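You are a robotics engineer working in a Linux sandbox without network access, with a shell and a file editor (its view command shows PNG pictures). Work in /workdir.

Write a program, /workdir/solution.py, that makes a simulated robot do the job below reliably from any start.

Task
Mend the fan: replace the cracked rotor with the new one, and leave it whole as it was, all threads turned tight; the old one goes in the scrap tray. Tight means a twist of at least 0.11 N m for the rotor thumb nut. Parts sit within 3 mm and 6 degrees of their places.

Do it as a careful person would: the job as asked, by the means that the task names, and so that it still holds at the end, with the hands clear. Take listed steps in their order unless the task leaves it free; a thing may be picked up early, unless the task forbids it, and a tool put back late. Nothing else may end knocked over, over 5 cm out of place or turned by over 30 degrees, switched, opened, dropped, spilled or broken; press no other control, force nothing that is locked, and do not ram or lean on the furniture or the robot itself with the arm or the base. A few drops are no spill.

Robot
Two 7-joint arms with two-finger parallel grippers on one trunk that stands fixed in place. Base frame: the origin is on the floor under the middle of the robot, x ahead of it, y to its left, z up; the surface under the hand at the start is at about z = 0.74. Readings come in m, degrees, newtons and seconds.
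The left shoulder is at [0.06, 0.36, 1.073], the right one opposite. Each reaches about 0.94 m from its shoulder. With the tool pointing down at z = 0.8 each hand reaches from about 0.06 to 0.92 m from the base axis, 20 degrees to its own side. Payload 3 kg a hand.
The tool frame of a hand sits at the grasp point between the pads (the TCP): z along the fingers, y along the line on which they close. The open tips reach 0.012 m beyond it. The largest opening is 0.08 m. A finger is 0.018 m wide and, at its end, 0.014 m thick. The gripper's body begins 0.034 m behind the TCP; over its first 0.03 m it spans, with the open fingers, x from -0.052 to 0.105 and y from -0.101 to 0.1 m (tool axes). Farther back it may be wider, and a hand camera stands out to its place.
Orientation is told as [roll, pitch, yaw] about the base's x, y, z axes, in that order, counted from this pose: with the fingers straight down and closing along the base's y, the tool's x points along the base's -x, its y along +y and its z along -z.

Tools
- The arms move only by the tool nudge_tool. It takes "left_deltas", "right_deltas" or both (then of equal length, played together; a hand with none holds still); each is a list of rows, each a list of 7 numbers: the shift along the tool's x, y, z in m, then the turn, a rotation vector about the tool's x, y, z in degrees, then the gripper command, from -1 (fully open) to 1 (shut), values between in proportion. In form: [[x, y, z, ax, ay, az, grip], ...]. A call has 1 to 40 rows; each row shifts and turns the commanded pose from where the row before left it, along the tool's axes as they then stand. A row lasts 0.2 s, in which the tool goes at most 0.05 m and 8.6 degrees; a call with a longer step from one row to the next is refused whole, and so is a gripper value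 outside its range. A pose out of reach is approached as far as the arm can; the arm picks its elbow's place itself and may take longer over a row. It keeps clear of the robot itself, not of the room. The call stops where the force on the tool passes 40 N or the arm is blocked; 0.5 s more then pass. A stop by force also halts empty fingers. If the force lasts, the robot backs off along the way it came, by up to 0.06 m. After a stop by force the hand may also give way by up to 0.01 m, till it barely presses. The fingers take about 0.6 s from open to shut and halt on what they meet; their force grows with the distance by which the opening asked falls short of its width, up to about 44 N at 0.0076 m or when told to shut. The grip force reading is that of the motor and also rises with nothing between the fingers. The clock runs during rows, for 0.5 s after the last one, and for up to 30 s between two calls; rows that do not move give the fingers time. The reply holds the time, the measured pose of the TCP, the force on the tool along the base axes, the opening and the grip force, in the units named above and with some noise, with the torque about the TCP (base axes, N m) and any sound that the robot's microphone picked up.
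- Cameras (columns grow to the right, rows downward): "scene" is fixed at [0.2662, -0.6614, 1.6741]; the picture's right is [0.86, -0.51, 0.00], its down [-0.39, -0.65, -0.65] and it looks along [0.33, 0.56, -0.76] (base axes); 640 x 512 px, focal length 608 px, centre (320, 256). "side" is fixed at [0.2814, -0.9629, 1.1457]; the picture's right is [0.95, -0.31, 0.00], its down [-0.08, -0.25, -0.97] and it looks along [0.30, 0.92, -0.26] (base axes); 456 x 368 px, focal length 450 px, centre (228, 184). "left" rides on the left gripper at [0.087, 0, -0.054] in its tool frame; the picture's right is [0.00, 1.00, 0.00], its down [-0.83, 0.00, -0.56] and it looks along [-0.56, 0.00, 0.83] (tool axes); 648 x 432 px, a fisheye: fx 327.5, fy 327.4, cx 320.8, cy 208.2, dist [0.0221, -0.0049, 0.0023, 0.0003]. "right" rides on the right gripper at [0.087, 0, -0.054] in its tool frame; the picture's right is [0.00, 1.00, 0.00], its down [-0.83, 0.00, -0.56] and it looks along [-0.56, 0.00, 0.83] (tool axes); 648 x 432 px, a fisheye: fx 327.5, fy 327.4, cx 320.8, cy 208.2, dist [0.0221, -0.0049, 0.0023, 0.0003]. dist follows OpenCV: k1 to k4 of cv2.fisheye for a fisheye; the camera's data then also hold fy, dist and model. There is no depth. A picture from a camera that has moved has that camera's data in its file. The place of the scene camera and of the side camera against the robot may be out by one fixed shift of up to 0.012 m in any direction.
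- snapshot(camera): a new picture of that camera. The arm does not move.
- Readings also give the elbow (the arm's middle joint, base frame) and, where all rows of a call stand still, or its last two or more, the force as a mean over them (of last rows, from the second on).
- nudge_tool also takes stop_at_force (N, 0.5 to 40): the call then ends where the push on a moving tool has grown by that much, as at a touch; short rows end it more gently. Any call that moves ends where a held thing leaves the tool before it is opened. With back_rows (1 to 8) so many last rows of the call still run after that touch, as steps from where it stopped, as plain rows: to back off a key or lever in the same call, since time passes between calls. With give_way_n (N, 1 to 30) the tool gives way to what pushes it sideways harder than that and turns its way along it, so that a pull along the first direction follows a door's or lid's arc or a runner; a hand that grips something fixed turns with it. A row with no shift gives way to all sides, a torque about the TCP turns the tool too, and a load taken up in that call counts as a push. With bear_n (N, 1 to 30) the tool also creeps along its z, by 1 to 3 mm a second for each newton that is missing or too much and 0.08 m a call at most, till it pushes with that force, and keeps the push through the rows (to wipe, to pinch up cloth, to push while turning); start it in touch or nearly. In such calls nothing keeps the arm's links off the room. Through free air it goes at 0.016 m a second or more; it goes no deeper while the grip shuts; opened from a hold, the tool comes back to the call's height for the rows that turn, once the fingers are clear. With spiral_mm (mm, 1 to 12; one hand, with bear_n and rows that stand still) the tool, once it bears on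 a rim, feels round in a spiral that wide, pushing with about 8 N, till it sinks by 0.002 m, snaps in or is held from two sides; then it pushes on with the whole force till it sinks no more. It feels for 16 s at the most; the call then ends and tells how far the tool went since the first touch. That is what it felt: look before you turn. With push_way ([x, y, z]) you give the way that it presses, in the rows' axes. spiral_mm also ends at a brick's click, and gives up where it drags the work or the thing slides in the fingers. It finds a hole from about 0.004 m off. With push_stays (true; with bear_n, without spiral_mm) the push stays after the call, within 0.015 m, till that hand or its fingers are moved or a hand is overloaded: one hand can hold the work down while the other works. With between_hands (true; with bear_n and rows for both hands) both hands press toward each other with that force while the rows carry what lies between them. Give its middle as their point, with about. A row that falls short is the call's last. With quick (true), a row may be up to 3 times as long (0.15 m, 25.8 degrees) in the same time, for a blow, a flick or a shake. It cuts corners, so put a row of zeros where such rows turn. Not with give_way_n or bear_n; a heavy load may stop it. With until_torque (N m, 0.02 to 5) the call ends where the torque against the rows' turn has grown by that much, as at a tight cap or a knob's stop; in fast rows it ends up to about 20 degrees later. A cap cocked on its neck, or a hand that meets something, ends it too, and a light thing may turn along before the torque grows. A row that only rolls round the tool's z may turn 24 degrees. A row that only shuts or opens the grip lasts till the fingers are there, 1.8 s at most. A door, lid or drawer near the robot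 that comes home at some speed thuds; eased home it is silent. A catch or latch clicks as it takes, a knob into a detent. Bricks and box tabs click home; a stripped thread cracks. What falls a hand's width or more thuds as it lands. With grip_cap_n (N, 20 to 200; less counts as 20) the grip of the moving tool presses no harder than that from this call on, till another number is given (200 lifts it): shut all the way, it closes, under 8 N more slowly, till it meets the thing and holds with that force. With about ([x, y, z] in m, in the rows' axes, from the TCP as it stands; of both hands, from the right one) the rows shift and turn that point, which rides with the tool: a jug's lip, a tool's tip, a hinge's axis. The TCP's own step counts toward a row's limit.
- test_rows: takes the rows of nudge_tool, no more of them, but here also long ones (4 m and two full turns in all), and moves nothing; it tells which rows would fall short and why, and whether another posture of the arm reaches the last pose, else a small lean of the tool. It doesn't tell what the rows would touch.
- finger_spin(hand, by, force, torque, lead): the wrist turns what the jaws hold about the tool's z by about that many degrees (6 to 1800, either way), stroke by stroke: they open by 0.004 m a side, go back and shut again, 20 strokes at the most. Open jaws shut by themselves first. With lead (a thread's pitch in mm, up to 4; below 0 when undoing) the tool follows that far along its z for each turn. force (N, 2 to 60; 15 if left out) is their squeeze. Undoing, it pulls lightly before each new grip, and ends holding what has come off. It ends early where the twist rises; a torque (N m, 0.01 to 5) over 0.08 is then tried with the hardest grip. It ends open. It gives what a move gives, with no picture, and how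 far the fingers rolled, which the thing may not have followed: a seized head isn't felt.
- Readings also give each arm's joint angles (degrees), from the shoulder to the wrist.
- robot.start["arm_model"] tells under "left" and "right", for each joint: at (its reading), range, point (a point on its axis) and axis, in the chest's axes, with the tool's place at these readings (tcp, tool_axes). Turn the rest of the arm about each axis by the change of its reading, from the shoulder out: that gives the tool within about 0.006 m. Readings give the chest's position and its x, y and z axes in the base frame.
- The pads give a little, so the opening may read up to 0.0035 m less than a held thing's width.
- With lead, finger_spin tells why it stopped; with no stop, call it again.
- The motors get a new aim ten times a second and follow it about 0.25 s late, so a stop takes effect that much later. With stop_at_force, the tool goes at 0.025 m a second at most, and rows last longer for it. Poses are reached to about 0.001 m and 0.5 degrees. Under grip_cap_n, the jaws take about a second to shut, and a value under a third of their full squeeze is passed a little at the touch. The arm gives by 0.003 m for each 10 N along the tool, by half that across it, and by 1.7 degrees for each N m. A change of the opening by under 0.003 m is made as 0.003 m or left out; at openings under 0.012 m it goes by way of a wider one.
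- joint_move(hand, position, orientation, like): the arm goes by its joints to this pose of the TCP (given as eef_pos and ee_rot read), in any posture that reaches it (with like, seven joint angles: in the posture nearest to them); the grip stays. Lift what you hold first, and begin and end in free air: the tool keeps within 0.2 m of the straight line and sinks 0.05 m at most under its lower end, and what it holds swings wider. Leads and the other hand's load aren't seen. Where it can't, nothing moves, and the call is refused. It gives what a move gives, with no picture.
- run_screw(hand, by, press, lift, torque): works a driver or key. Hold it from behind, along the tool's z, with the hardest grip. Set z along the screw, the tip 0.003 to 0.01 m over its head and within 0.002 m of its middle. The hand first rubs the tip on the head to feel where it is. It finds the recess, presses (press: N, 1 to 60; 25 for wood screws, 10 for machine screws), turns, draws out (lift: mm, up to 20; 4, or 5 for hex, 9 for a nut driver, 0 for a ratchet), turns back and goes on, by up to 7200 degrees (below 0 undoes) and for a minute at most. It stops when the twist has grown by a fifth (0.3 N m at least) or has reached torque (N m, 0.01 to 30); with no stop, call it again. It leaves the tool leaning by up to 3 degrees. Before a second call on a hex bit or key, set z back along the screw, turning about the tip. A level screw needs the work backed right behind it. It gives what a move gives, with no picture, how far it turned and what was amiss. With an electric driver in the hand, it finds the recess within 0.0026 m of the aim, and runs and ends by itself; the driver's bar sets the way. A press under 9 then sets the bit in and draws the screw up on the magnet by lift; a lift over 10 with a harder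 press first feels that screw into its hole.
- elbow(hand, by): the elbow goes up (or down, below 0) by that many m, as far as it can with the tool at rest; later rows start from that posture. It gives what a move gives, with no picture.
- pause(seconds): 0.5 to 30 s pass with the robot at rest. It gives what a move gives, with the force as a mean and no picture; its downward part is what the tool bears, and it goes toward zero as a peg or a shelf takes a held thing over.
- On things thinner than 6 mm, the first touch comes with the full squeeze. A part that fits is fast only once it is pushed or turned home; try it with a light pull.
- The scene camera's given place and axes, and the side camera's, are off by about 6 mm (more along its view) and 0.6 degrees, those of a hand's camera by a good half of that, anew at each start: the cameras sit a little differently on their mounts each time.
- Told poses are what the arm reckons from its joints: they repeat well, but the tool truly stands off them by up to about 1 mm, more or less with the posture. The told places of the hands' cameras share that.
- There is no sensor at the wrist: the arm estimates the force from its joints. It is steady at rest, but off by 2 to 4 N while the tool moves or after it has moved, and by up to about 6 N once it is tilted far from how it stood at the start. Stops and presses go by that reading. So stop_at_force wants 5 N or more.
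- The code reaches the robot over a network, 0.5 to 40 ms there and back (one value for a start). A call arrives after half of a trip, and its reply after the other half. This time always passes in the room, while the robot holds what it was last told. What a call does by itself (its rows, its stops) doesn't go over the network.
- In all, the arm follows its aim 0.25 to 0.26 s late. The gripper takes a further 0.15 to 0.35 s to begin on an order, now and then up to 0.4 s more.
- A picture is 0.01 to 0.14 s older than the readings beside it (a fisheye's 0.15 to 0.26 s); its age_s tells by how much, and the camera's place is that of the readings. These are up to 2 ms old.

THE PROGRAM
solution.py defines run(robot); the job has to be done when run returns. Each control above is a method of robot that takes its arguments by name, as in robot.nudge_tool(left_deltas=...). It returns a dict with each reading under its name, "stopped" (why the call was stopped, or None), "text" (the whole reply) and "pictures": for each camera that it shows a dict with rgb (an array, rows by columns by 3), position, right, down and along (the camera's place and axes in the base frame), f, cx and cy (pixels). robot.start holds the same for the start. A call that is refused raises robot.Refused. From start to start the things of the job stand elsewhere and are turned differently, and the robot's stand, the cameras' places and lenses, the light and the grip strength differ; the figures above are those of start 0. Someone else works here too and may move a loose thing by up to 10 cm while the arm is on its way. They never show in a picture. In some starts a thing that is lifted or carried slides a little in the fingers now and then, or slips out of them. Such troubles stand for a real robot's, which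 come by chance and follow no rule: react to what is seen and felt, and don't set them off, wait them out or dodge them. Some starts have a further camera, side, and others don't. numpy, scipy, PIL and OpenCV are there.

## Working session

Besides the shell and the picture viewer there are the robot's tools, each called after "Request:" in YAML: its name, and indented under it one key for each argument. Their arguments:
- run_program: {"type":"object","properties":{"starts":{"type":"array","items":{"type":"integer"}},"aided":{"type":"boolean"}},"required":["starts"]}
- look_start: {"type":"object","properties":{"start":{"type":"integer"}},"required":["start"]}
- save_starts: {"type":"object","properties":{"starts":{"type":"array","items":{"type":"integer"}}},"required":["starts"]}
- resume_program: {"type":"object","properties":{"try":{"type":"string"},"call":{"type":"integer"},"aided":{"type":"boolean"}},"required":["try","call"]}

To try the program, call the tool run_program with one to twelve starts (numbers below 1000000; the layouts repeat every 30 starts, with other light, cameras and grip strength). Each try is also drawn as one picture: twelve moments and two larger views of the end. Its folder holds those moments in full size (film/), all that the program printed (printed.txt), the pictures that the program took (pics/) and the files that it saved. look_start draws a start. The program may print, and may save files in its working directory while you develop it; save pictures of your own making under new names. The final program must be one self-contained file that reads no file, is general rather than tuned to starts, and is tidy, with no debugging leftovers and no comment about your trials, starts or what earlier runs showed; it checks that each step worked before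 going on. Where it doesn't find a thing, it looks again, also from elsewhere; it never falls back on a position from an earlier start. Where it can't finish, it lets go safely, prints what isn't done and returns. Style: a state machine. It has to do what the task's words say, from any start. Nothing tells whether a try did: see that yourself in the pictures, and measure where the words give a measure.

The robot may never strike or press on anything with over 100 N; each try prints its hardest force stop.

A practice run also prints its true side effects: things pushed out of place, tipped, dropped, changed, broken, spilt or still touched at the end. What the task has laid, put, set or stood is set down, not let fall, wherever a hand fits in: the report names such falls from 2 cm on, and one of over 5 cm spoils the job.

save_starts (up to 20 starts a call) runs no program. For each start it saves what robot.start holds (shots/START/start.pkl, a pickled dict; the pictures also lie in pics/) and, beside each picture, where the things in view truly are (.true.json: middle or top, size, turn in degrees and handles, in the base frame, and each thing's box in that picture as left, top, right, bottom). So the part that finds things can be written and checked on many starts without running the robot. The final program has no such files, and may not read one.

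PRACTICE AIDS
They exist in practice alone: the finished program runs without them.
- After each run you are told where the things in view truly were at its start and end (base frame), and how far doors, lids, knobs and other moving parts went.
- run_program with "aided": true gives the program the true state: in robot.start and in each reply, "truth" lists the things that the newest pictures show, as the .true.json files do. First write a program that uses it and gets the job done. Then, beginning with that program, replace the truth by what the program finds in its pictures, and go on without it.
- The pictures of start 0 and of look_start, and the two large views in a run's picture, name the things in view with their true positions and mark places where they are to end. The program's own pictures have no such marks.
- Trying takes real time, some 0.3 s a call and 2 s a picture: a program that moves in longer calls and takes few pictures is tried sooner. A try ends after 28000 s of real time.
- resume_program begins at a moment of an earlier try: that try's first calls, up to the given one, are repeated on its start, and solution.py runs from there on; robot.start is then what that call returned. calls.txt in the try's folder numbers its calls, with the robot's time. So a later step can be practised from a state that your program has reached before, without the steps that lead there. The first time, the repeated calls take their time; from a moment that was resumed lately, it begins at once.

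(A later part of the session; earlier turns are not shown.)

```bash
cd /workdir && cat src/p5_skills.py
```

```text
# ---------------------------------------------------------------- handling things

SAFE = TABLE + 0.07  # nothing loose stands this high; below it the hands feel their way
LOOKOUT = TALL + 0.05
NOSE_DOWN, NOSE_UP = 45, -25  # how far a hand can lean with its fingertips at the table
PITCH = 1.25  # of the nut's thread, in mm


def in_cage(pose):
    return pose.p[2] > SAFE


class Fitter:
    """Both hands, what they know of the things, and the moves that the steps are made of."""

    def __init__(self, robot):
        readings = dict(robot.start)
        self.hands = [Hand(robot, name, readings) for name in ("right", "left")]
        self.fan, self.guard, self.nut, self.tray = make_fan(), make_guard(), make_nut(), make_tray()
        self.old, self.new = make_rotor("cracked rotor", "tan", True), make_rotor("new rotor", "blue", False)
        self.clips = [make_clip(hand) for hand in self.hands]
        self.parts = [*self.clips, self.guard, self.nut, self.old, self.new]
        self.bench = Bench([self.fan, self.tray, *self.parts])

    # getting about

    def other(self, hand):
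        return self.hands[hand is self.hands[0]]

    @property
    def centre(self):
        """The middle of the work: at the fan, or ahead of the robot while the fan isn't found."""
        return upright(self.fan.pose.p if self.fan.pose else (0.52, 0), TABLE)

    def serves(self, hand, pose):
        """Whether a hand reaches a pose without getting in the way of the other, be that parked or at work."""
        least = -0.22 if self.other(hand).opening else 0.2
        return hand.reaches(pose) and hand.side * (pose.p[1] - self.centre.p[1]) > least

    def clearance(self, hand, poses, *without, opening=None):
        """How near an arm and its load come to anything at these poses."""
        hull, without = hand.hull(opening), (hand.load, *without)
        return min(self.bench.clearance(np.vstack([pose.place(hull) for pose in poses]), without),
                   self.bench.clearance(np.vstack([hand.forearm(pose) for pose in poses]), without, girth=0.055))

    def cross(self, hand, goal):
        """Takes a hand to a pose, over whatever stands between."""
        start = hand.pose
        if not hand.misses(goal, 0.003, 1):
            return
        lowest = max(min(start.p[2], goal.p[2]), SAFE + hand.depth(start))
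        for level in np.arange(lowest, max(lowest, LOOKOUT) + 0.02, 0.02):
            ends = [pose.at_height(max(pose.p[2], level)) for pose in (start, goal)]
            if self.clearance(hand, hand.way(*ends)) > 0.02 or not hand.reaches(ends[1].raised(0.02)):
                break
        for pose in ends:
            if hand.misses(pose, 0.003, 1):
                hand.move(pose)
        hand.raise_elbow()
        if hand.misses(goal, 0.003, 1):
            hand.move(goal)

    def park(self, hand):
        """Takes a hand out of the way, unless it holds something."""
        x, y, _ = self.centre.p
        if hand.opening:
            self.cross(hand, upright((min(x, 0.5), y + 0.48 * hand.side), LOOKOUT))

    def travel(self, hand, goal):
        self.park(self.other(hand))
        self.cross(hand, goal)

    def hover(self, hand, pose):
        return pose.at_height(max(pose.p[2] + 0.045, SAFE + hand.depth(pose)))

    # looking

    def look(self, hand, pose=None):
        if pose:
            self.travel(hand, pose)
        view = hand.look()
        self.bench.learn(view)
        return view

    def tour(self, hands, stops=4):
        """Pictures from high over the table, one place after another."""
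        for hand in hands:
            for x, y, yaw in ((-0.1, 0.22, 0), (-0.03, 0.48, -90), (0, 0.18, -160), (0.1, 0.3, -30))[:stops]:
                pose = self.centre * upright((x, y * hand.side), LOOKOUT - TABLE, yaw * hand.side)
                if hand.reaches(pose):
                    yield self.look(hand, pose)

    def anywhere(self, view, part, level=TABLE):
        """Places all over the table at which a picture shows a part, each with its share of the outline."""
        guesses = [guess for guess in sightings(view, part, self.centre.at_height(level), 0.75) if self.may_be(part, guess)]
        fits = [fit_resting(part, guess, [view]) for guess in guesses]
        return [(pose, support) for pose, support in fits if support > (0.3 if part.period else 0.25)]

    def nearby(self, view, part, around):
        """Where a picture shows a part that stands at a pose or has been moved from there, if it does."""
        stayed, support = fit_resting(part, around, [view])
        moved = [fit_resting(part, guess, [view]) for guess in sightings(view, part, around, 0.12)[:2]]
        pose, support = best([(stayed, support + 0.05)] + moved)
        return pose if support > part.least + 0.05 else None

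    def confirm(self, view, part, within):
        """Measures a part anew, if a picture shows it this near to where it is thought to be."""
        shape, least = (KNOB, 0.15) if part is self.guard else (part.shape, part.least)
        pose, support = fit_resting(part, part.pose, [view], shape)
        if support < least or gap(pose.p, part.pose.p) > within:
            return False
        part.pose = pose
        return True

    def fan_as_it_is(self):
        if not self.guard.seated:
            return self.fan
        clips = [piece for clip in self.clips if clip.seated for piece in placed(clip.shape, clip.seat)]
        return replace(self.fan, shape=self.guard.shape + clips)

    def place_fan(self, pose):
        for part in self.parts:
            if part.seated:
                part.pose = pose * (self.fan.pose.inverse() * part.pose if part.pose else part.seat)
        self.fan.pose = pose

    def fan_stays(self, view):
        """Measures the fan anew and tells whether it stands where it stood."""
        before = self.fan.pose
        pose = self.nearby(view, self.fan_as_it_is(), before)
        if pose:
            self.place_fan(pose)
        return pose is not None and gap(pose.p, before.p) < 0.01

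    def find_fan(self):
        for view in self.tour(self.hands[::-1]):
            for pose, _ in self.anywhere(view, self.fan_as_it_is(), RIM):
                self.place_fan(pose)
                self.bench.account_for(self.fan)
                return
        raise Trouble("the fan is not to be seen")

    def see_fan(self, hand):
        """Goes over the fan with an empty hand and measures it."""
        for attempt in range(4):
            view = self.look(hand, self.fan.pose.raised(0.105 if self.guard.seated else 0.075))
            if self.fan_stays(view):
                return view
            if attempt == 1:
                self.find_fan()
        raise Trouble("the fan can't be measured")

    def calibrate(self, hand):
        """Learns how a camera sits on its mount from the knob and the clips, seen from four sides."""
        self.see_fan(hand)
        views = [self.look(hand, self.fan.pose * upright((0, 0), 0.105, yaw * hand.side)) for yaw in (45, 0, -50, -120)]
        shape = [piece for piece in self.fan_as_it_is().shape if piece.colour != "pale"]
        pose, support = fit(shape, self.fan.pose, views, (0.01, 0.01, 0), (0, 0, 5), reach=16, learn=True)
        if support < 0.5:
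            hand.camera.mount = Pose([0, 0, 0])
            raise Trouble(f"the {hand.name} camera's pictures of the fan disagree")
        hand.camera.doubt *= 0
        self.place_fan(pose)

    def viewpoints(self, hand, part, around):
        """Poses from which a hand's camera has a free view of a place, the nearest in yaw first."""
        target = around.place(part.middle)
        see_through = [part, self.fan] if in_cage(around) else [part]
        for height in 0.12 + 0.6 * part.radius + np.array([0, 0.06, 0.12, 0.18]):
            for yaw in sorted(range(-180, 180, 30), key=abs):
                pose = upright(target, around.p[2] + height, around.yaw + yaw) * Pose([-0.05, 0, 0])
                sight = np.linspace(pose.place([-0.087, 0, 0.054]), target + [0, 0, 0.03], 20)
                if (self.serves(hand, pose) and self.clearance(hand, [pose]) > 0.02
                        and self.bench.clearance(sight, see_through) > -0.003):
                    yield pose

    def examine(self, part, around):
        """Looks closely at a place and tells whether the part is there; a round one from two sides."""
        around = upright(around.place(part.middle), CAGE if in_cage(around) else TABLE, around.yaw)
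        for hand in (part.hand, self.other(part.hand)):
            poses = self.viewpoints(hand, part, around)
            first = next(poses, None)
            if first is None:
                continue
            views = [self.look(hand, first)]
            if part.period:
                pose = self.nearby(views[0], part, around)
            else:
                guesses = [guess for guess in sightings(views[0], part, around, 0.12) if self.may_be(part, guess)]
                second = guesses and next((pose for pose in poses if 50 < abs(wrap(pose.yaw - first.yaw)) < 130), first)
                views += [self.look(hand, second)] if second else []
                pose, support = best(fit_fallen(part, guess, views) for guess in guesses[:2])
                pose = pose if support > 0.58 else None
            part.pose = pose or part.pose
            return pose is not None
        return False

    def may_be(self, part, guess):
        """Whether a sighting lies on the table and is not that of the part's twin."""
        twins = [twin for twin in self.clips if part in self.clips and twin is not part and not twin.seated]
        return self.bench.bears(guess.p) and all(gap(guess.p, twin.pose.place(twin.middle)) > 0.015 for twin in twins)

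    def locate(self, part):
        """Finds a loose thing: where it was last seen, in the fan's open cage, or else from all round the table."""
        if part.pose and any(self.examine(part, part.pose) for _ in range(2)):
            return
        if part is not self.tray and not self.guard.seated and self.examine(part, self.fan.pose.at_height(CAGE)):
            return
        for view in self.tour((part.hand, self.other(part.hand))):
            if any(self.examine(part, guess) for guess, _ in self.anywhere(view, part)):
                return
        raise Trouble(f"the {part.name} is not to be seen")

    def find_on_fan(self, part):
        """Looks from two sides whether a part is on the fan, at its seat or not quite home."""
        part.seated = False
        self.travel(part.hand, self.fan.pose.raised(0.105))
        seat = self.fan.pose * part.seat
        views = [self.look(part.hand, self.fan.pose * upright((0, 0), 0.105, yaw)) for yaw in (-30, 30)]
        guesses = [seat] + sightings(views[0], part, seat, 0.06)[:1]
        swing = (3, 3, 5) if part.period else (0, 0, 0)
        pose, support = best(fit(part.shape, guess.raised(height), views, (0.004, 0.004, 0.005), swing)
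                             for guess in guesses for height in np.arange(0, part.entry + 0.004, 0.006))
        if support > part.least + 0.1:
            part.pose, part.seated = pose, True
        return part.seated

    def regard(self, hand):
        """Looks how the load sits between the fingers."""
        view = self.look(hand)
        hand.held = hand.pose.inverse() * fit_held(hand.load, hand.pose * hand.held, view)[0]
        return view

    # taking

    def straddle(self, hand, part, pose):
        """Brings the open jaws round a part; backs off and tells so if the part isn't there."""
        offset = part.pose.inverse() * pose
        hand.opening = part.width + PLAY
        hover = self.hover(hand, pose)
        if not self.confirm(self.look(hand, hover), part, 0.012):
            return False
        for _ in range(2):
            if hand.pose.p[2] > pose.p[2] + 0.003:
                hand.feel(part.pose * offset)
        if hand.pose.p[2] < pose.p[2] + 0.003 and self.confirm(self.look(hand), part, 0.004):
            hand.settle((part.pose * offset).at_height(hand.pose.p[2]))
            return True
        hand.move(hover, 0.015)
        return False

    def grasp(self, hand, part, pose):
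        """Shuts a hand on a part and tells whether it has it."""
        if not self.straddle(hand, part, pose):
            return False
        hand.jaws(0)
        by_ends = abs(pose.R[:, 1] @ part.pose.R[:, 2]) > 0.7
        if abs(hand.width - (2 * part.middle[2] if by_ends else part.width)) < 0.004:
            self.confirm(self.look(hand), part, 0.008)
            return True
        hand.jaws(part.width + PLAY)
        hand.move(self.hover(hand, pose), 0.015)
        return False

    def turning_grasps(self, part, pose):
        """Ways to take a fallen round part so as to turn it toward upright: the hand's pose, and its lean at the end."""
        axis, lying = pose.R[:, 2], pose.tilt < 135
        place = pose.place(part.middle) + lying * 0.003 * axis
        place[2] += max(0.0157 - (part.width / 2 if lying else part.middle[2]), 0.003)
        headings = [math.degrees(math.atan2(axis[1], axis[0]))] if lying else range(0, 360, 30)
        return [(leaning(place, yaw + back, lean), end) for yaw in headings
                for back, lean, end in ((0, NOSE_DOWN, NOSE_UP), (180, NOSE_UP, NOSE_DOWN))]

    def grasps(self, part):
        """Ways to take a part off the table, the best first; the later ones only get it out of a tight spot."""
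        if part.pose.tilt < 45:
            yaws = sorted({wrap(yaw) for yaw in range(0, 360, part.turns)}, key=abs)
            ways = [(part.pose * upright((0, 0), part.grasp, yaw), 0) for yaw in yaws]
            return ways if part.period else ways + [(pose * leaning([0, 0, 0], 0, NOSE_UP), NOSE_UP) for pose, _ in ways]
        ways = self.turning_grasps(part, part.pose)
        place = [*part.pose.place(part.middle)[:2], ways[0][0].p[2]]
        return ways + [(leaning(place, ways[0][0].yaw + yaw, lean) * Pose([aside, 0, 0]), lean)
                       for aside in (0, 0.005, -0.005) for lean in (0, NOSE_UP) for yaw in (0, 180, 90, 270)]

    def gets_at(self, hand, part, pose, margin):
        """Whether a hand can come down on a part, or go up from it, in this pose."""
        way = [pose.raised(height) for height in np.arange(0, 0.1, 0.02)]
        return (self.serves(hand, pose) and self.clearance(hand, way, part, opening=part.width + PLAY) > margin
                and (pose.tilt < 10 or hand.can_go(pose)))

    def choose_grasp(self, part):
        for margin, hand in itertools.product((0.015, 0.006, 0, -0.005), (part.hand, self.other(part.hand))):
            for pose, lean in self.grasps(part):
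                if self.gets_at(hand, part, pose, margin):
                    return hand, pose, lean
        raise Trouble(f"there is no way to get at the {part.name}")

    def make_ready(self, part):
        """Sees to it that a loose part stands upright where its own hand gets at it; gives the pose to take it in."""
        for _ in range(8):
            self.locate(part)
            hand, pose, lean = self.choose_grasp(part)
            if hand is part.hand and part.pose.tilt < 45 and lean == 0 and not in_cage(part.pose):
                return pose
            if self.grasp(hand, part, pose):
                hand.take(part)
                self.put_aside(hand, lean)
        raise Trouble(f"the {part.name} can't be stood up")

    def fetch(self, part):
        for _ in range(4):
            if self.grasp(part.hand, part, self.make_ready(part)):
                part.hand.take(part)
                return
        raise Trouble(f"the {part.name} can't be picked up")

    def steady(self, hand):
        """Holds the fan down by the knob of its guard, leaning away to leave room for the other arm."""
        self.see_fan(hand)
        pose = self.guard.pose * leaning([0, 0, self.guard.grasp + 0.0015], -90 * hand.side, -14)
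        if not self.grasp(hand, self.guard, pose):
            raise Trouble("the knob can't be gripped")
        hand.play(hand.rest(8), bear_n=24, push_way=(-hand.TOOL @ hand.pose.R[2]).tolist(), push_stays=True)

    def beside_pin(self, clip):
        """Where a hand waits, turned as it works on its clip, while the other is at the knob."""
        return self.fan.pose * clip.seat * Pose([-0.11, 0, 0.06])

    def centre_on_nut(self, hand):
        """Sets the open jaws straight round the nut and gives the nut's height over its seat."""
        hand.opening = self.nut.width + PLAY
        view = self.look(hand)
        self.fan_stays(view)
        seat = self.fan.pose * self.nut.seat
        guess = seat.at_height(hand.pose.p[2] - self.nut.grasp)
        pose, support = best(fit(self.nut.shape, guess.raised(up), [view], (0.0003, 0.0003, 0.004)) for up in (-0.004, 0, 0.004))
        if support < 0.25:
            raise Trouble("the thumb nut is not on the shaft")
        self.nut.pose = seat.at_height(pose.p[2])
        hand.settle(self.nut.pose.raised(self.nut.grasp))
        return pose.p[2] - seat.p[2]

    def spin_nut(self, hand, by, **options):
        """Turns the nut stroke by stroke and gives what the robot says of it."""
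        hand.load, self.nut.seated = None, True
        return hand.call("finger_spin", hand=hand.name, by=by, lead=math.copysign(PITCH, by), **options)["text"]

    def unscrew(self, hand):
        for _ in range(7):
            if "come off" in self.spin_nut(hand, -720):
                hand.jaws(0)
                self.nut.pose = hand.pose * Pose([0, 0, -self.nut.grasp])
                return
            self.centre_on_nut(hand)
        raise Trouble("the thumb nut won't come off")

    def take_off(self, part):
        """Takes a part off the fan. For a clip, the other hand stays on the knob."""
        hand = part.hand
        if part in self.clips:
            self.steady(self.other(hand))
            self.travel(hand, self.beside_pin(part))
        elif self.sits(part, part.pose):
            self.see_fan(hand)
        reach = self.straddle if part is self.nut else self.grasp
        if not reach(hand, part, part.pose * Pose([0, 0, part.grasp])):
            raise Trouble(f"the {part.name} can't be gripped on the fan")
        if part is self.nut:
            self.unscrew(hand)
        hand.take(part)
        self.lift_clear(hand)
        if part in self.clips:
            hand.move(self.beside_pin(part))

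    def take(self, part):
        if part.seated:
            self.take_off(part)
        else:
            self.fetch(part)

    # putting

    def lower(self, hand, level):
        """Lowers a load till it meets something, and gives the height over a level at which it does."""
        for _ in range(2):
            hand.feel(hand.pose.at_height(level + hand.depth(hand.pose) - 0.005))
            if hand.pose.p[2] - hand.depth(hand.pose) < level + 0.003:
                break
            self.regard(hand)
        return hand.pose.p[2] - hand.depth(hand.pose) - level

    def withdraw(self, hand):
        hand.let_go()
        hand.rise(0.05)

    def set_down(self, hand, level):
        """Stands the load on what lies under it, if that is at the level expected."""
        start = hand.pose
        if self.lower(hand, level) > 0.005:
            hand.move(start, 0.015)
            return False
        self.withdraw(hand)
        return True

    def free_places(self, hand, part):
        """Places to set a part down, the best first: bare, away from the fan and the edges, and in easy reach."""
        x, y = X - self.centre.p[0], Y - self.centre.p[1]
        inland = np.min([self.bench.inland, x + 0.23, 0.68 - np.abs(y)], 0)
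        room = np.minimum(self.bench.room([part]), inland)
        for item, user in [(self.guard, self.guard.hand)] * self.guard.seated + [(part, hand)]:
            spare = room - item.radius
            merit = np.minimum(spare, 0.1) + 0.4 * np.minimum(inland - item.radius, 0.2)
            merit += np.minimum(0.7 * np.hypot(x, y), 0.19 + 0.2 * item.radius) - 0.1 * np.hypot(x, y)
            for arm in {user, item.hand}:
                strain = np.abs(np.hypot(X - arm.shoulder[0], Y - arm.shoulder[1]) - 0.5) - 0.13
                merit -= np.maximum(strain, 0) + 0.5 * np.maximum(0.2 - arm.side * y, 0)
            cells = np.argsort(np.where(spare > 0.005, -merit, np.inf), axis=None)[:np.sum(spare > 0.005)]
            if len(cells):
                room = np.minimum(room, np.hypot(X - X.flat[cells[0]], Y - Y.flat[cells[0]]) - item.radius)
        return np.column_stack([X.flat[cells], Y.flat[cells]])[:2000:7]

    def choose_place(self, hand, lean, spurned):
        """A pose in which to set the load down: where its own hand gets at it, or where it can be stood up next."""
        part = hand.load
        yaws = sorted(range(-180, 180, 15), key=abs)
        for margin, place, yaw in itertools.product((0.02, 0.003), self.free_places(hand, part), yaws):
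            pose = leaning([*place, TABLE], hand.pose.yaw + yaw, lean)
            pose = pose.raised(hand.depth(pose))
            if any(gap(place, other) < 0.08 for other in spurned) or not self.gets_at(hand, part, pose, margin):
                continue
            left = pose * hand.held
            if left.tilt < 45:
                if hand is part.hand or self.serves(part.hand, upright(place, SAFE)):
                    return pose
            elif any(self.gets_at(hand, part, grasp, margin + 0.015) for grasp, _ in self.turning_grasps(part, left)):
                return pose
        raise Trouble(f"there is no room for the {part.name}")

    def put_aside(self, hand, lean=0):
        """Stands the load on a free part of the table."""
        spurned = []
        for _ in range(3):
            pose = self.choose_place(hand, lean, spurned)
            self.travel(hand, self.hover(hand, pose))
            self.regard(hand)
            if self.set_down(hand, TABLE):
                return
            spurned.append(pose.p)
        raise Trouble(f"the {hand.load.name} can't be set down")

    def over_seat(self, hand, height):
        return (self.fan.pose * hand.load.seat).raised(height) * hand.held.inverse()

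    def aim(self, hand):
        """Measures the load and its seat in one picture, and tells whether the fan has stayed where it was."""
        view = self.regard(hand)
        if hand.load not in self.clips:
            return self.fan_stays(view)
        pose, support = fit([tab(hand.side, -0.0045, 0.004)], self.fan.pose, [view], (0.003, 0.003, 0))
        if support > 0.25:
            self.place_fan(pose)
        return support > 0.25

    def sits(self, part, pose, rest=0.0):
        """Whether a part at this pose is on its seat, or at this height straight over it."""
        off = (self.fan.pose * part.seat).raised(rest).inverse() * pose
        twist = wrap(off.yaw, 180) if part is self.guard else 0
        play = 0.003 if part is self.nut else 0.004
        return math.hypot(*off.p[:2]) < 0.003 and abs(off.p[2]) < play and off.tilt < 2.5 and abs(twist) < 2

    def offer(self, hand, rest=0.0):
        """Lowers the load over its shaft or pins till it rests at this height over its seat."""
        part = hand.load
        for attempt in range(7):
            self.travel(hand, self.over_seat(hand, part.entry + 0.025))
            if not self.aim(hand):
                continue
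            hand.settle(self.over_seat(hand, part.entry + 0.006))
            level = (self.fan.pose * part.seat).p[2] + rest
            if self.lower(hand, level) > 0.003 and attempt % 2 and part is not self.guard:
                hand.play(hand.rest(8), bear_n=8, spiral_mm=4)
                self.lower(hand, level)
            if part is self.nut:
                hand.wriggle()
            self.regard(hand)
            if self.sits(part, hand.pose * hand.held, rest):
                return
            self.lift_clear(hand)
        raise Trouble(f"the {part.name} won't go on")

    def lift_clear(self, hand):
        """Draws the load straight up off its shaft or pins."""
        height = self.over_seat(hand, hand.load.entry + 0.015).p[2]
        hand.move(hand.pose.at_height(max(height, hand.pose.p[2] + 0.01)), 0.004)

    def leave_on_fan(self, hand):
        part = hand.load
        self.withdraw(hand)
        part.seated = True
```

```bash
cd /workdir && cat src/p6_job.py; cat build.sh; cat dev/log.py dev/drop.py dev/drop_a.py
```

```text
# ---------------------------------------------------------------- the state machine

class State(Enum):
    SURVEY = "look the table over"
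    PULL_CLIPS = "pull the clips off"
    LIFT_GUARD = "lift the guard off"
    UNDO_NUT = "undo the thumb nut"
    SCRAP_ROTOR = "lay the cracked rotor in the scrap tray"
    FIT_ROTOR = "put the new rotor on"
    FIT_NUT = "screw the thumb nut on"
    TIGHTEN_NUT = "tighten the thumb nut"
    FIT_GUARD = "put the guard on"
    FIT_CLIPS = "push the clips on"
    CHECK = "check the work"
    RECOVER = "put things in order"
    FINISH = "take the hands away"


TRIES = 5  # of one step


class Job(Fitter):
    """Has one method for each state. Each checks its work, and raises Trouble if that isn't right."""

    def __init__(self, robot):
        super().__init__(robot)
        self.todo = [state for state in State if state not in (State.RECOVER, State.FINISH)]
        self.snapped = []  # clips that are home again
        self.in_work = None  # the part whose place is in doubt if there is trouble

    def run(self):
        state, failures = State.SURVEY, Counter()
        while state is not State.FINISH:
            try:
                getattr(self, state.name.lower())()
                if state in self.todo:
                    self.todo.remove(state)
                self.in_work = None
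                state = self.todo[0] if self.todo else State.FINISH
            except Trouble as trouble:
                print(f"Trouble trying to {state.value}: {trouble}.")
                failures[self.todo[0]] += 1
                state = State.RECOVER if failures[self.todo[0]] < TRIES else State.FINISH
        self.finish()

    def survey(self):
        self.find_fan()
        views = list(self.tour(self.hands[::-1], stops=2))
        for hand in self.hands:
            self.calibrate(hand)
        for thing in (self.new, self.tray):
            thing.pose, _ = best(found for view in views for found in self.anywhere(view, thing))
            thing.hand = self.hands[0]
            if not thing.pose:
                self.locate(thing)
            thing.hand = min(self.hands, key=lambda hand: gap(hand.shoulder, thing.pose.p))
            self.bench.account_for(thing)
        self.old.hand = self.tray.hand
        self.guard.hand = self.nut.hand = self.other(self.tray.hand)

    def remove(self, part):
        if part.seated:
            self.in_work = part
            self.take_off(part)
            self.put_aside(part.hand)
            self.let_go_of_fan(self.other(part.hand))

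    def pull_clips(self):
        for clip in self.clips:
            self.remove(clip)

    def lift_guard(self):
        self.remove(self.guard)

    def undo_nut(self):
        self.remove(self.nut)

    def scrap_rotor(self):
        hand, tray = self.old.hand, self.tray
        self.locate(tray)
        self.in_work = self.old
        self.take(self.old)
        for _ in range(3):
            before = tray.pose
            tray.pose = self.nearby(self.look(hand, upright(before.p, TABLE + 0.22)), tray, before) or before
            if tray.pose is not before and gap(tray.pose.p, before.p) < 0.01:
                break
        else:
            raise Trouble("the scrap tray can't be measured")
        self.travel(hand, self.hover(hand, upright(tray.pose.p, TABLE + self.old.grasp)))
        self.regard(hand)
        if not self.set_down(hand, TABLE + TRAY_FLOOR) or not self.rotor_is_scrapped():
            raise Trouble("the cracked rotor doesn't lie in the tray")

    def rotor_is_scrapped(self):
        self.locate(self.tray)
        floor = upright(self.tray.pose.p, TABLE + TRAY_FLOOR, self.old.pose.yaw)
        pose = self.nearby(self.look(self.tray.hand), self.old, floor)
        self.old.pose = pose or self.old.pose
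        return pose is not None and np.abs(self.tray.pose.inverse().place(pose.p)[:2]).max() < 0.03

    def fit_rotor(self):
        hand = self.new.hand
        self.in_work = self.new
        self.take(self.new)
        self.offer(hand)
        self.leave_on_fan(hand)
        self.check_seat(self.look(hand), self.new)

    def fit_nut(self):
        hand = self.nut.hand
        self.in_work = self.nut
        self.take(self.nut)
        self.offer(hand, rest=0.0075)
        height = self.nut.entry
        for _ in range(7):
            stopped = "rose to the torque" in self.spin_nut(hand, 720, torque=0.16)
            before, height = height, self.centre_on_nut(hand)
            if stopped and height < 0.002:
                return
            if height > before - 0.0003 and height > 0.002:
                break
        raise Trouble("the thumb nut doesn't run down its thread")

    def tighten_nut(self):
        """Turns the nut on till it drags the whole fan round on the table, which takes more twist than is asked."""
        hand = self.nut.hand
        if gap(hand.pose.p, self.nut.pose.p) > 0.005 or hand.pose.p[2] > self.nut.pose.p[2] + 0.03:
            self.see_fan(hand)
            if not self.straddle(hand, self.nut, self.nut.pose.raised(self.nut.grasp)):
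                raise Trouble("the thumb nut can't be gripped")
        for _ in range(4):
            self.centre_on_nut(hand)
            start = self.nut.pose.raised(self.nut.grasp)
            hand.settle(start * upright((0, 0), 0, 16))
            hand.jaws(0)
            self.fan_stays(self.look(hand))
            yaw = self.fan.pose.yaw
            for _ in range(10):
                hand.move(hand.pose * upright((0, 0), 0, -4))
                if self.fan_stays(self.look(hand)) and wrap(yaw - self.fan.pose.yaw) > 1:
                    self.withdraw(hand)
                    return
            hand.let_go()
        raise Trouble("the thumb nut doesn't get tight")

    def fit_guard(self):
        hand = self.guard.hand
        self.in_work = self.guard
        self.take(self.guard)
        self.offer(hand)
        self.leave_on_fan(hand)
        self.check_seat(self.look(hand), self.guard)

    def fit_clips(self):
        for clip in self.clips:
            if clip not in self.snapped:
                self.fit_clip(clip, clip.hand, self.other(clip.hand))
                self.snapped.append(clip)

    def fit_clip(self, clip, hand, holder):
        self.in_work = clip
        self.take(clip)
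        self.travel(hand, self.beside_pin(clip))
        if holder.opening:
            self.steady(holder)
        hand.sounds.clear()
        self.offer(hand)
        for _ in range(24):
            if "snap" not in hand.sounds and hand.push < 36:
                hand.rise(-0.0015)
        self.leave_on_fan(hand)
        view = self.look(hand)
        hand.move(self.beside_pin(clip))
        self.withdraw(holder)
        if "snap" not in hand.sounds:
            raise Trouble(f"the {clip.name} hasn't snapped home")
        self.check_seat(view, clip)

    def check_seat(self, view, part):
        seat = self.fan.pose * part.seat
        guess, swing = (part.pose, (1, 1, 5)) if part.period else (seat, (0, 0, 0))
        pose, support = fit(part.shape, guess, [view], (0.001, 0.001, 0.002), swing)
        if support < part.least or not self.sits(part, pose):
            raise Trouble(f"the {part.name} doesn't sit right")
        part.pose = pose if part is self.new else seat

    def check(self):
        view = self.see_fan(self.guard.hand)
        self.check_seat(view, self.guard)
        for clip in self.clips:
            try:
                self.check_seat(view, clip)
            except Trouble:
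                self.in_work = clip
                self.snapped.remove(clip)
                self.todo.insert(0, State.FIT_CLIPS)
                raise
        if not self.rotor_is_scrapped():
            self.todo.insert(0, State.SCRAP_ROTOR)
            raise Trouble("the cracked rotor is no longer in the tray")

    def back_off(self, hand):
        """Takes a load straight up off the fan, and a clip out beside it."""
        if hand.lost_load:
            hand.load.pose = upright(hand.pose.p, TABLE, (hand.pose * hand.held).yaw)
            hand.load = None
            hand.jaws(0.05)
        elif hand.load and gap(hand.pose.p, self.fan.pose.p) < self.fan.radius:
            self.lift_clear(hand)
            if hand.load in self.clips:
                hand.move(self.beside_pin(hand.load))

    def let_go_of_fan(self, hand):
        if not hand.load and not hand.opening:
            self.withdraw(hand)

    def unload(self, hand):
        if hand.lost_load:
            self.back_off(hand)
        elif hand.load:
            self.put_aside(hand)

    def ways_to_free_hands(self):
        return [partial(step, hand) for step in (self.back_off, self.let_go_of_fan, self.unload) for hand in self.hands]

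    def recover(self):
        """Empties the hands and finds out where the part that was in work has got to."""
        self.hands[0].call("pause", seconds=0.5)
        part = self.in_work
        near_fan = part and gap(part.hand.pose.p, self.fan.pose.p) < self.fan.radius + 0.03
        for step in self.ways_to_free_hands():
            step()
        for hand in self.hands:
            if hand.pose.p[2] < RIM + 0.07:
                hand.rise(0.05)
        if part and not ((part.seated or near_fan) and self.find_on_fan(part)):
            self.locate(part)
            if in_cage(part.pose):
                self.clear_cage()
            self.make_ready(part)

    def clear_cage(self):
        """Takes the rotor out of the way of what has fallen into the cage."""
        if self.new.seated:
            self.todo.insert(0, State.FIT_ROTOR)
        for rotor in (self.old, self.new):
            self.remove(rotor)

    def finish(self):
        for step in self.ways_to_free_hands() + [partial(self.park, hand) for hand in self.hands]:
            try:
                step()
            except Trouble as trouble:
                print(f"Trouble trying to {State.FINISH.value}: {trouble}.")
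        if self.todo:
            print("Not done: " + "; ".join(state.value for state in self.todo) + ".")
        else:
            print("The fan is mended.")


def run(robot):
    Job(robot).run()
#!/bin/bash
# usage: build.sh [dev [extra.py]]
cd /workdir; python - "$@" <<'PY'
import glob,sys
s='\n\n'.join(open(f).read() for f in sorted(glob.glob('src/p*.py')))
if len(sys.argv)>1: s+=open('dev/log.py').read()
for f in sys.argv[2:]: s+=open(f).read()
open('solution.py','w').write(s); compile(s,'solution.py','exec'); print(len(s.split('\n')),'lines')
PY

import json as _json, time as _time, traceback as _tb, builtins as _bi
class _Log:
    def __init__(s,r):
        s.r=r; s.start={k:v for k,v in r.start.items() if k!='truth'}; s.Refused=r.Refused; s.n=0; s.f=open('log.txt','w'); s.j=open('log.jsonl','w'); s.stack=[]; s.T={}; s.clips=[]; s.t=0; s.pics=0; s.dump('start',{},r.start)
    def dump(s,name,a,rep):
        d={k:v for k,v in rep.items() if k not in('pictures','text','arm_model')}; d.update(n=s.n,call=name,args=a,tag='snap '+'/'.join(s.stack))
        s.j.write(_json.dumps(d,default=lambda o:np.asarray(o).tolist())+'\n'); s.j.flush(); s.t=rep.get('time_s',s.t)
        for t in rep.get('truth') or []: s.T[t['name']]=t
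        s.clips=[t for t in rep.get('truth') or [] if t['name']=='guard clip'] or s.clips
    def say(s,*a): _bi.print(*a,file=s.f); s.f.flush()
    def __getattr__(s,name):
        def call(**k):
            s.n+=1
            hs=[h for h in('left','right') if h+'_deltas' in k or k.get('hand')==h]
            a={x:(v if not x.endswith('deltas') else (len(v),np.round(np.sum(v,0)[:6],4).tolist(),round(v[-1][6],2))) for x,v in k.items()}
            s.pics+=name=='snapshot'
            s.say('>',s.n,name[:5],*[f'{x[:5]}={v}' for x,v in a.items()],f'pic{s.pics}' if name=='snapshot' else '')
            rep=getattr(s.r,name)(**k)
            s.dump(name,a,rep)
            if name!='snapshot':
                for h in hs:
                    if h+'_eef_pos' in rep: s.say('>   t',rep['time_s'],h[0],rep[h+'_eef_pos'],rep[h+'_ee_rot'],'F',rep[h+'_wrist_force'],'Mz',rep[h+'_moment'][2],'w',rep[h+'_gripper_width'],'j7',rep[h+'_joint angles'][6])
                for l in rep['text'].split('\n'):
                    if not l.startswith(('left_','right_','chest','time_s','left joints','right joints','stops so','truth')): s.say('!',s.n,l[:230])
            return {k:v for k,v in rep.items() if k!='truth'}
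        return call
def _true(part):
    name={'fan':'table fan','guard':'fan guard','thumb nut':'rotor thumb nut','scrap tray':'tfan scrap'}.get(part.name,part.name)
    t=min(_LOG.clips,key=lambda t:gap(t['centre'],part.pose.p),default=None) if 'clip' in name else _LOG.T.get(name)
    if t is None: return None
    c=np.array(t.get('centre',t.get('top')),float)
    if name.endswith(' rotor'): a=math.radians(t['yaw']); c[:2]-=0.0065*np.array([math.cos(a),math.sin(a)])
    return c,(RIM if name=='table fan' else t.get('foot_top_z',[TABLE])[0]),t.get('yaw',0)+90,t.get('tilt',0)
def _s(o):
    if isinstance(o,Pose): return f'({o.p[0]:.4f} {o.p[1]:.4f} {o.p[2]:.4f} y{o.yaw:.1f} t{o.tilt:.1f})'
    if isinstance(o,(Part,Hand)): return o.name
    if isinstance(o,View): return 'view'
    if isinstance(o,(tuple,list)): return '['+' '.join(map(_s,o))+']'
    if isinstance(o,(float,np.floating)): return f'{o:.4f}'
    return str(o)[-60:].replace('\n','|')
def _err(part,pose=None):
    pose=pose or part.pose
    if pose is None: return ''
    t=_true(part) if part.pose else None
    if t is None: return _s(pose)
    c,z,yaw,tilt=t; m=pose.place(part.middle)
    return f'{_s(pose)} err {(m[0]-c[0])*1e3:.1f} {(m[1]-c[1])*1e3:.1f} {(pose.p[2]-z)*1e3:.1f}'+(f' y{wrap(pose.yaw-yaw,part.period):.1f}' if part.period else '')+(f' truetilt {tilt}' if tilt else '')
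_SUP=[]
def _wrapf(name):
    f=globals()[name]
    def g(*a,**k):
        r=f(*a,**k); _SUP.append(r[1]); return r
    globals()[name]=g
_wrapf('fit')
def _wrap(cls,name):
    f=getattr(cls,name)
    def g(self,*a,**k):
        leaf=name in _LEAF; ind=' '*len(_LOG.stack); n0=len(_SUP)
        if not leaf: _LOG.say(f'#{ind}{name}',*map(_s,a),f'[call {_LOG.n} t {_LOG.t}]')
        _LOG.stack.append(name)
        try: r=f(self,*a,**k)
        except Trouble as e: _LOG.say(f'#{ind}{name} TROUBLE {e}',f'sup {max(_SUP[n0:]):.2f}' if leaf and _SUP[n0:] else ''); raise
        finally: _LOG.stack.pop()
        x=''; parts=[p for p in a if isinstance(p,Part)]
        if name in('confirm','examine','find_on_fan','check_seat'): x=_err(parts[0])
        if name=='sits': x=_s((self.fan.pose*a[0].seat).inverse()*a[1])
        if name=='nearby' and r: x=_err(parts[0],r)
        if name in('calibrate','aim'): x=_err(self.fan)
        if name=='calibrate': x+=f' mount {np.round(a[0].camera.mount.p*1e3,1)}'
        if name=='centre_on_nut': x=_err(self.nut)
        if name=='regard': h=a[0]; h.load.pose=h.load.pose; P=h.pose*h.held; keep=h.load.pose; h.load.pose=P; x=f'held {np.round(h.held.p*1e3,1)} y{h.held.yaw:.1f} t{h.held.tilt:.1f} '+_err(h.load); h.load.pose=keep
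        if leaf or x or r is not None: _LOG.say(f'#{ind}{name}',*([p.name for p in parts] if leaf else []),'->','' if name in('nearby','regard') and r else _s(r),x,f'sup {max(_SUP[n0:]):.2f}' if _SUP[n0:] else '',f'pic{_LOG.pics}')
        return r
    setattr(cls,name,g)
_LEAF={'confirm','nearby','regard','check_seat','anywhere','choose_grasp','choose_place','lower','centre_on_nut','spin_nut','aim','sits'}
for _c in(Fitter,Job):
    for _n,_f in list(vars(_c).items()):
        if callable(_f) and not _n.startswith('_') and _n not in('run','other','serves','clearance','cross','park','travel','hover','look','tour','fan_as_it_is','place_fan','fan_stays','viewpoints','may_be','grasps','free_places','over_seat','beside_pin','take','ways_to_free_hands','turning_grasps','gets_at','lift_clear','let_go_of_fan','unload','back_off'): _wrap(_c,_n)
_run=run
def run(robot):
    global _LOG
    _LOG=_Log(robot); t=_time.process_time()
    try: _run(_LOG)
    except Exception: _LOG.say(_tb.format_exc()); _bi.print('EXC',_tb.format_exc()[-600:])
    _bi.print(f'calls {_LOG.n} pics {_LOG.pics} t {_LOG.t} cpu {_time.process_time()-t:.0f}')

# ---- dev only: forced drops
import random as _random
_DROP=dict(rng=None,n=0)
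_play=Hand.play
def _dropping(self,rows,**o):
    D=_DROP; job=D['job']
    if D['rng'] is None: D['rng']=_random.Random(repr(self.robot.start['left_joint angles'])+repr(self.robot.start['right_eef_pos'])+_SALT)
    if self.load and not o and D['n']<_MOST and D.get('calm',0)<=_LOG.t and len(rows)<=40:
        P=self.pose
        for i,r in enumerate(rows):
            step=np.linalg.norm(r[:3]); P=P.stepped(np.r_[Hand.TOOL@r[:3],np.radians(Hand.TOOL@r[3:6])])
            near=gap(P.p,job.fan.pose.p); kind=self.load.name.split()[-1]
            if step>0.003 and P.p[2]>TABLE+0.04 and D['rng'].random()<_chance(kind,near,P.p[2],self.load.name):
                D['n']+=1; D['calm']=_LOG.t+_CALM
                cutrows=[list(x) for x in rows[:i+3]]
                for x in cutrows[i:]: x[6]=max(1-2*(self.width+0.02)/0.08,-1)
                self.call('nudge_tool',**{f'{self.name}_deltas':cutrows})
                self.call('nudge_tool',**{f'{self.name}_deltas':self.rest(1)})
                rep=_LOG.r.pause(seconds=1.5); _LOG.n+=1; _LOG.dump('pause',{},rep); self.load.pose=self.pose*self.held
                t=_true(self.load)
                msg=f'DROP {self.load.name} at r {near:.2f} z {P.p[2]:.2f} -> '+(f'{np.round(t[0],3).tolist()} r {gap(t[0],job.fan.pose.p):.2f} tilt {t[3]}' if t else 'unseen')
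                _LOG.say('#',msg); _bi.print(msg)
                if self.lost_load: raise Trouble(f"the {self.name} hand has lost its hold")
                return False
    return _play(self,rows,**o)
Hand.play=_dropping
_init=Job.__init__
def _init2(self,robot): _init(self,robot); _DROP['job']=self
Job.__init__=_init2
TRIES=9
_SALT='a'; _MOST=5; _CALM=0
def _chance(kind,near,z,name):
    return {'clip':0.012,'nut':0.09 if near<0.12 else 0.012,'guard':0.04 if 0.01<near<0.22 else 0.004,'rotor':0.04 if 0.01<near<0.2 else 0.004}[kind]
```

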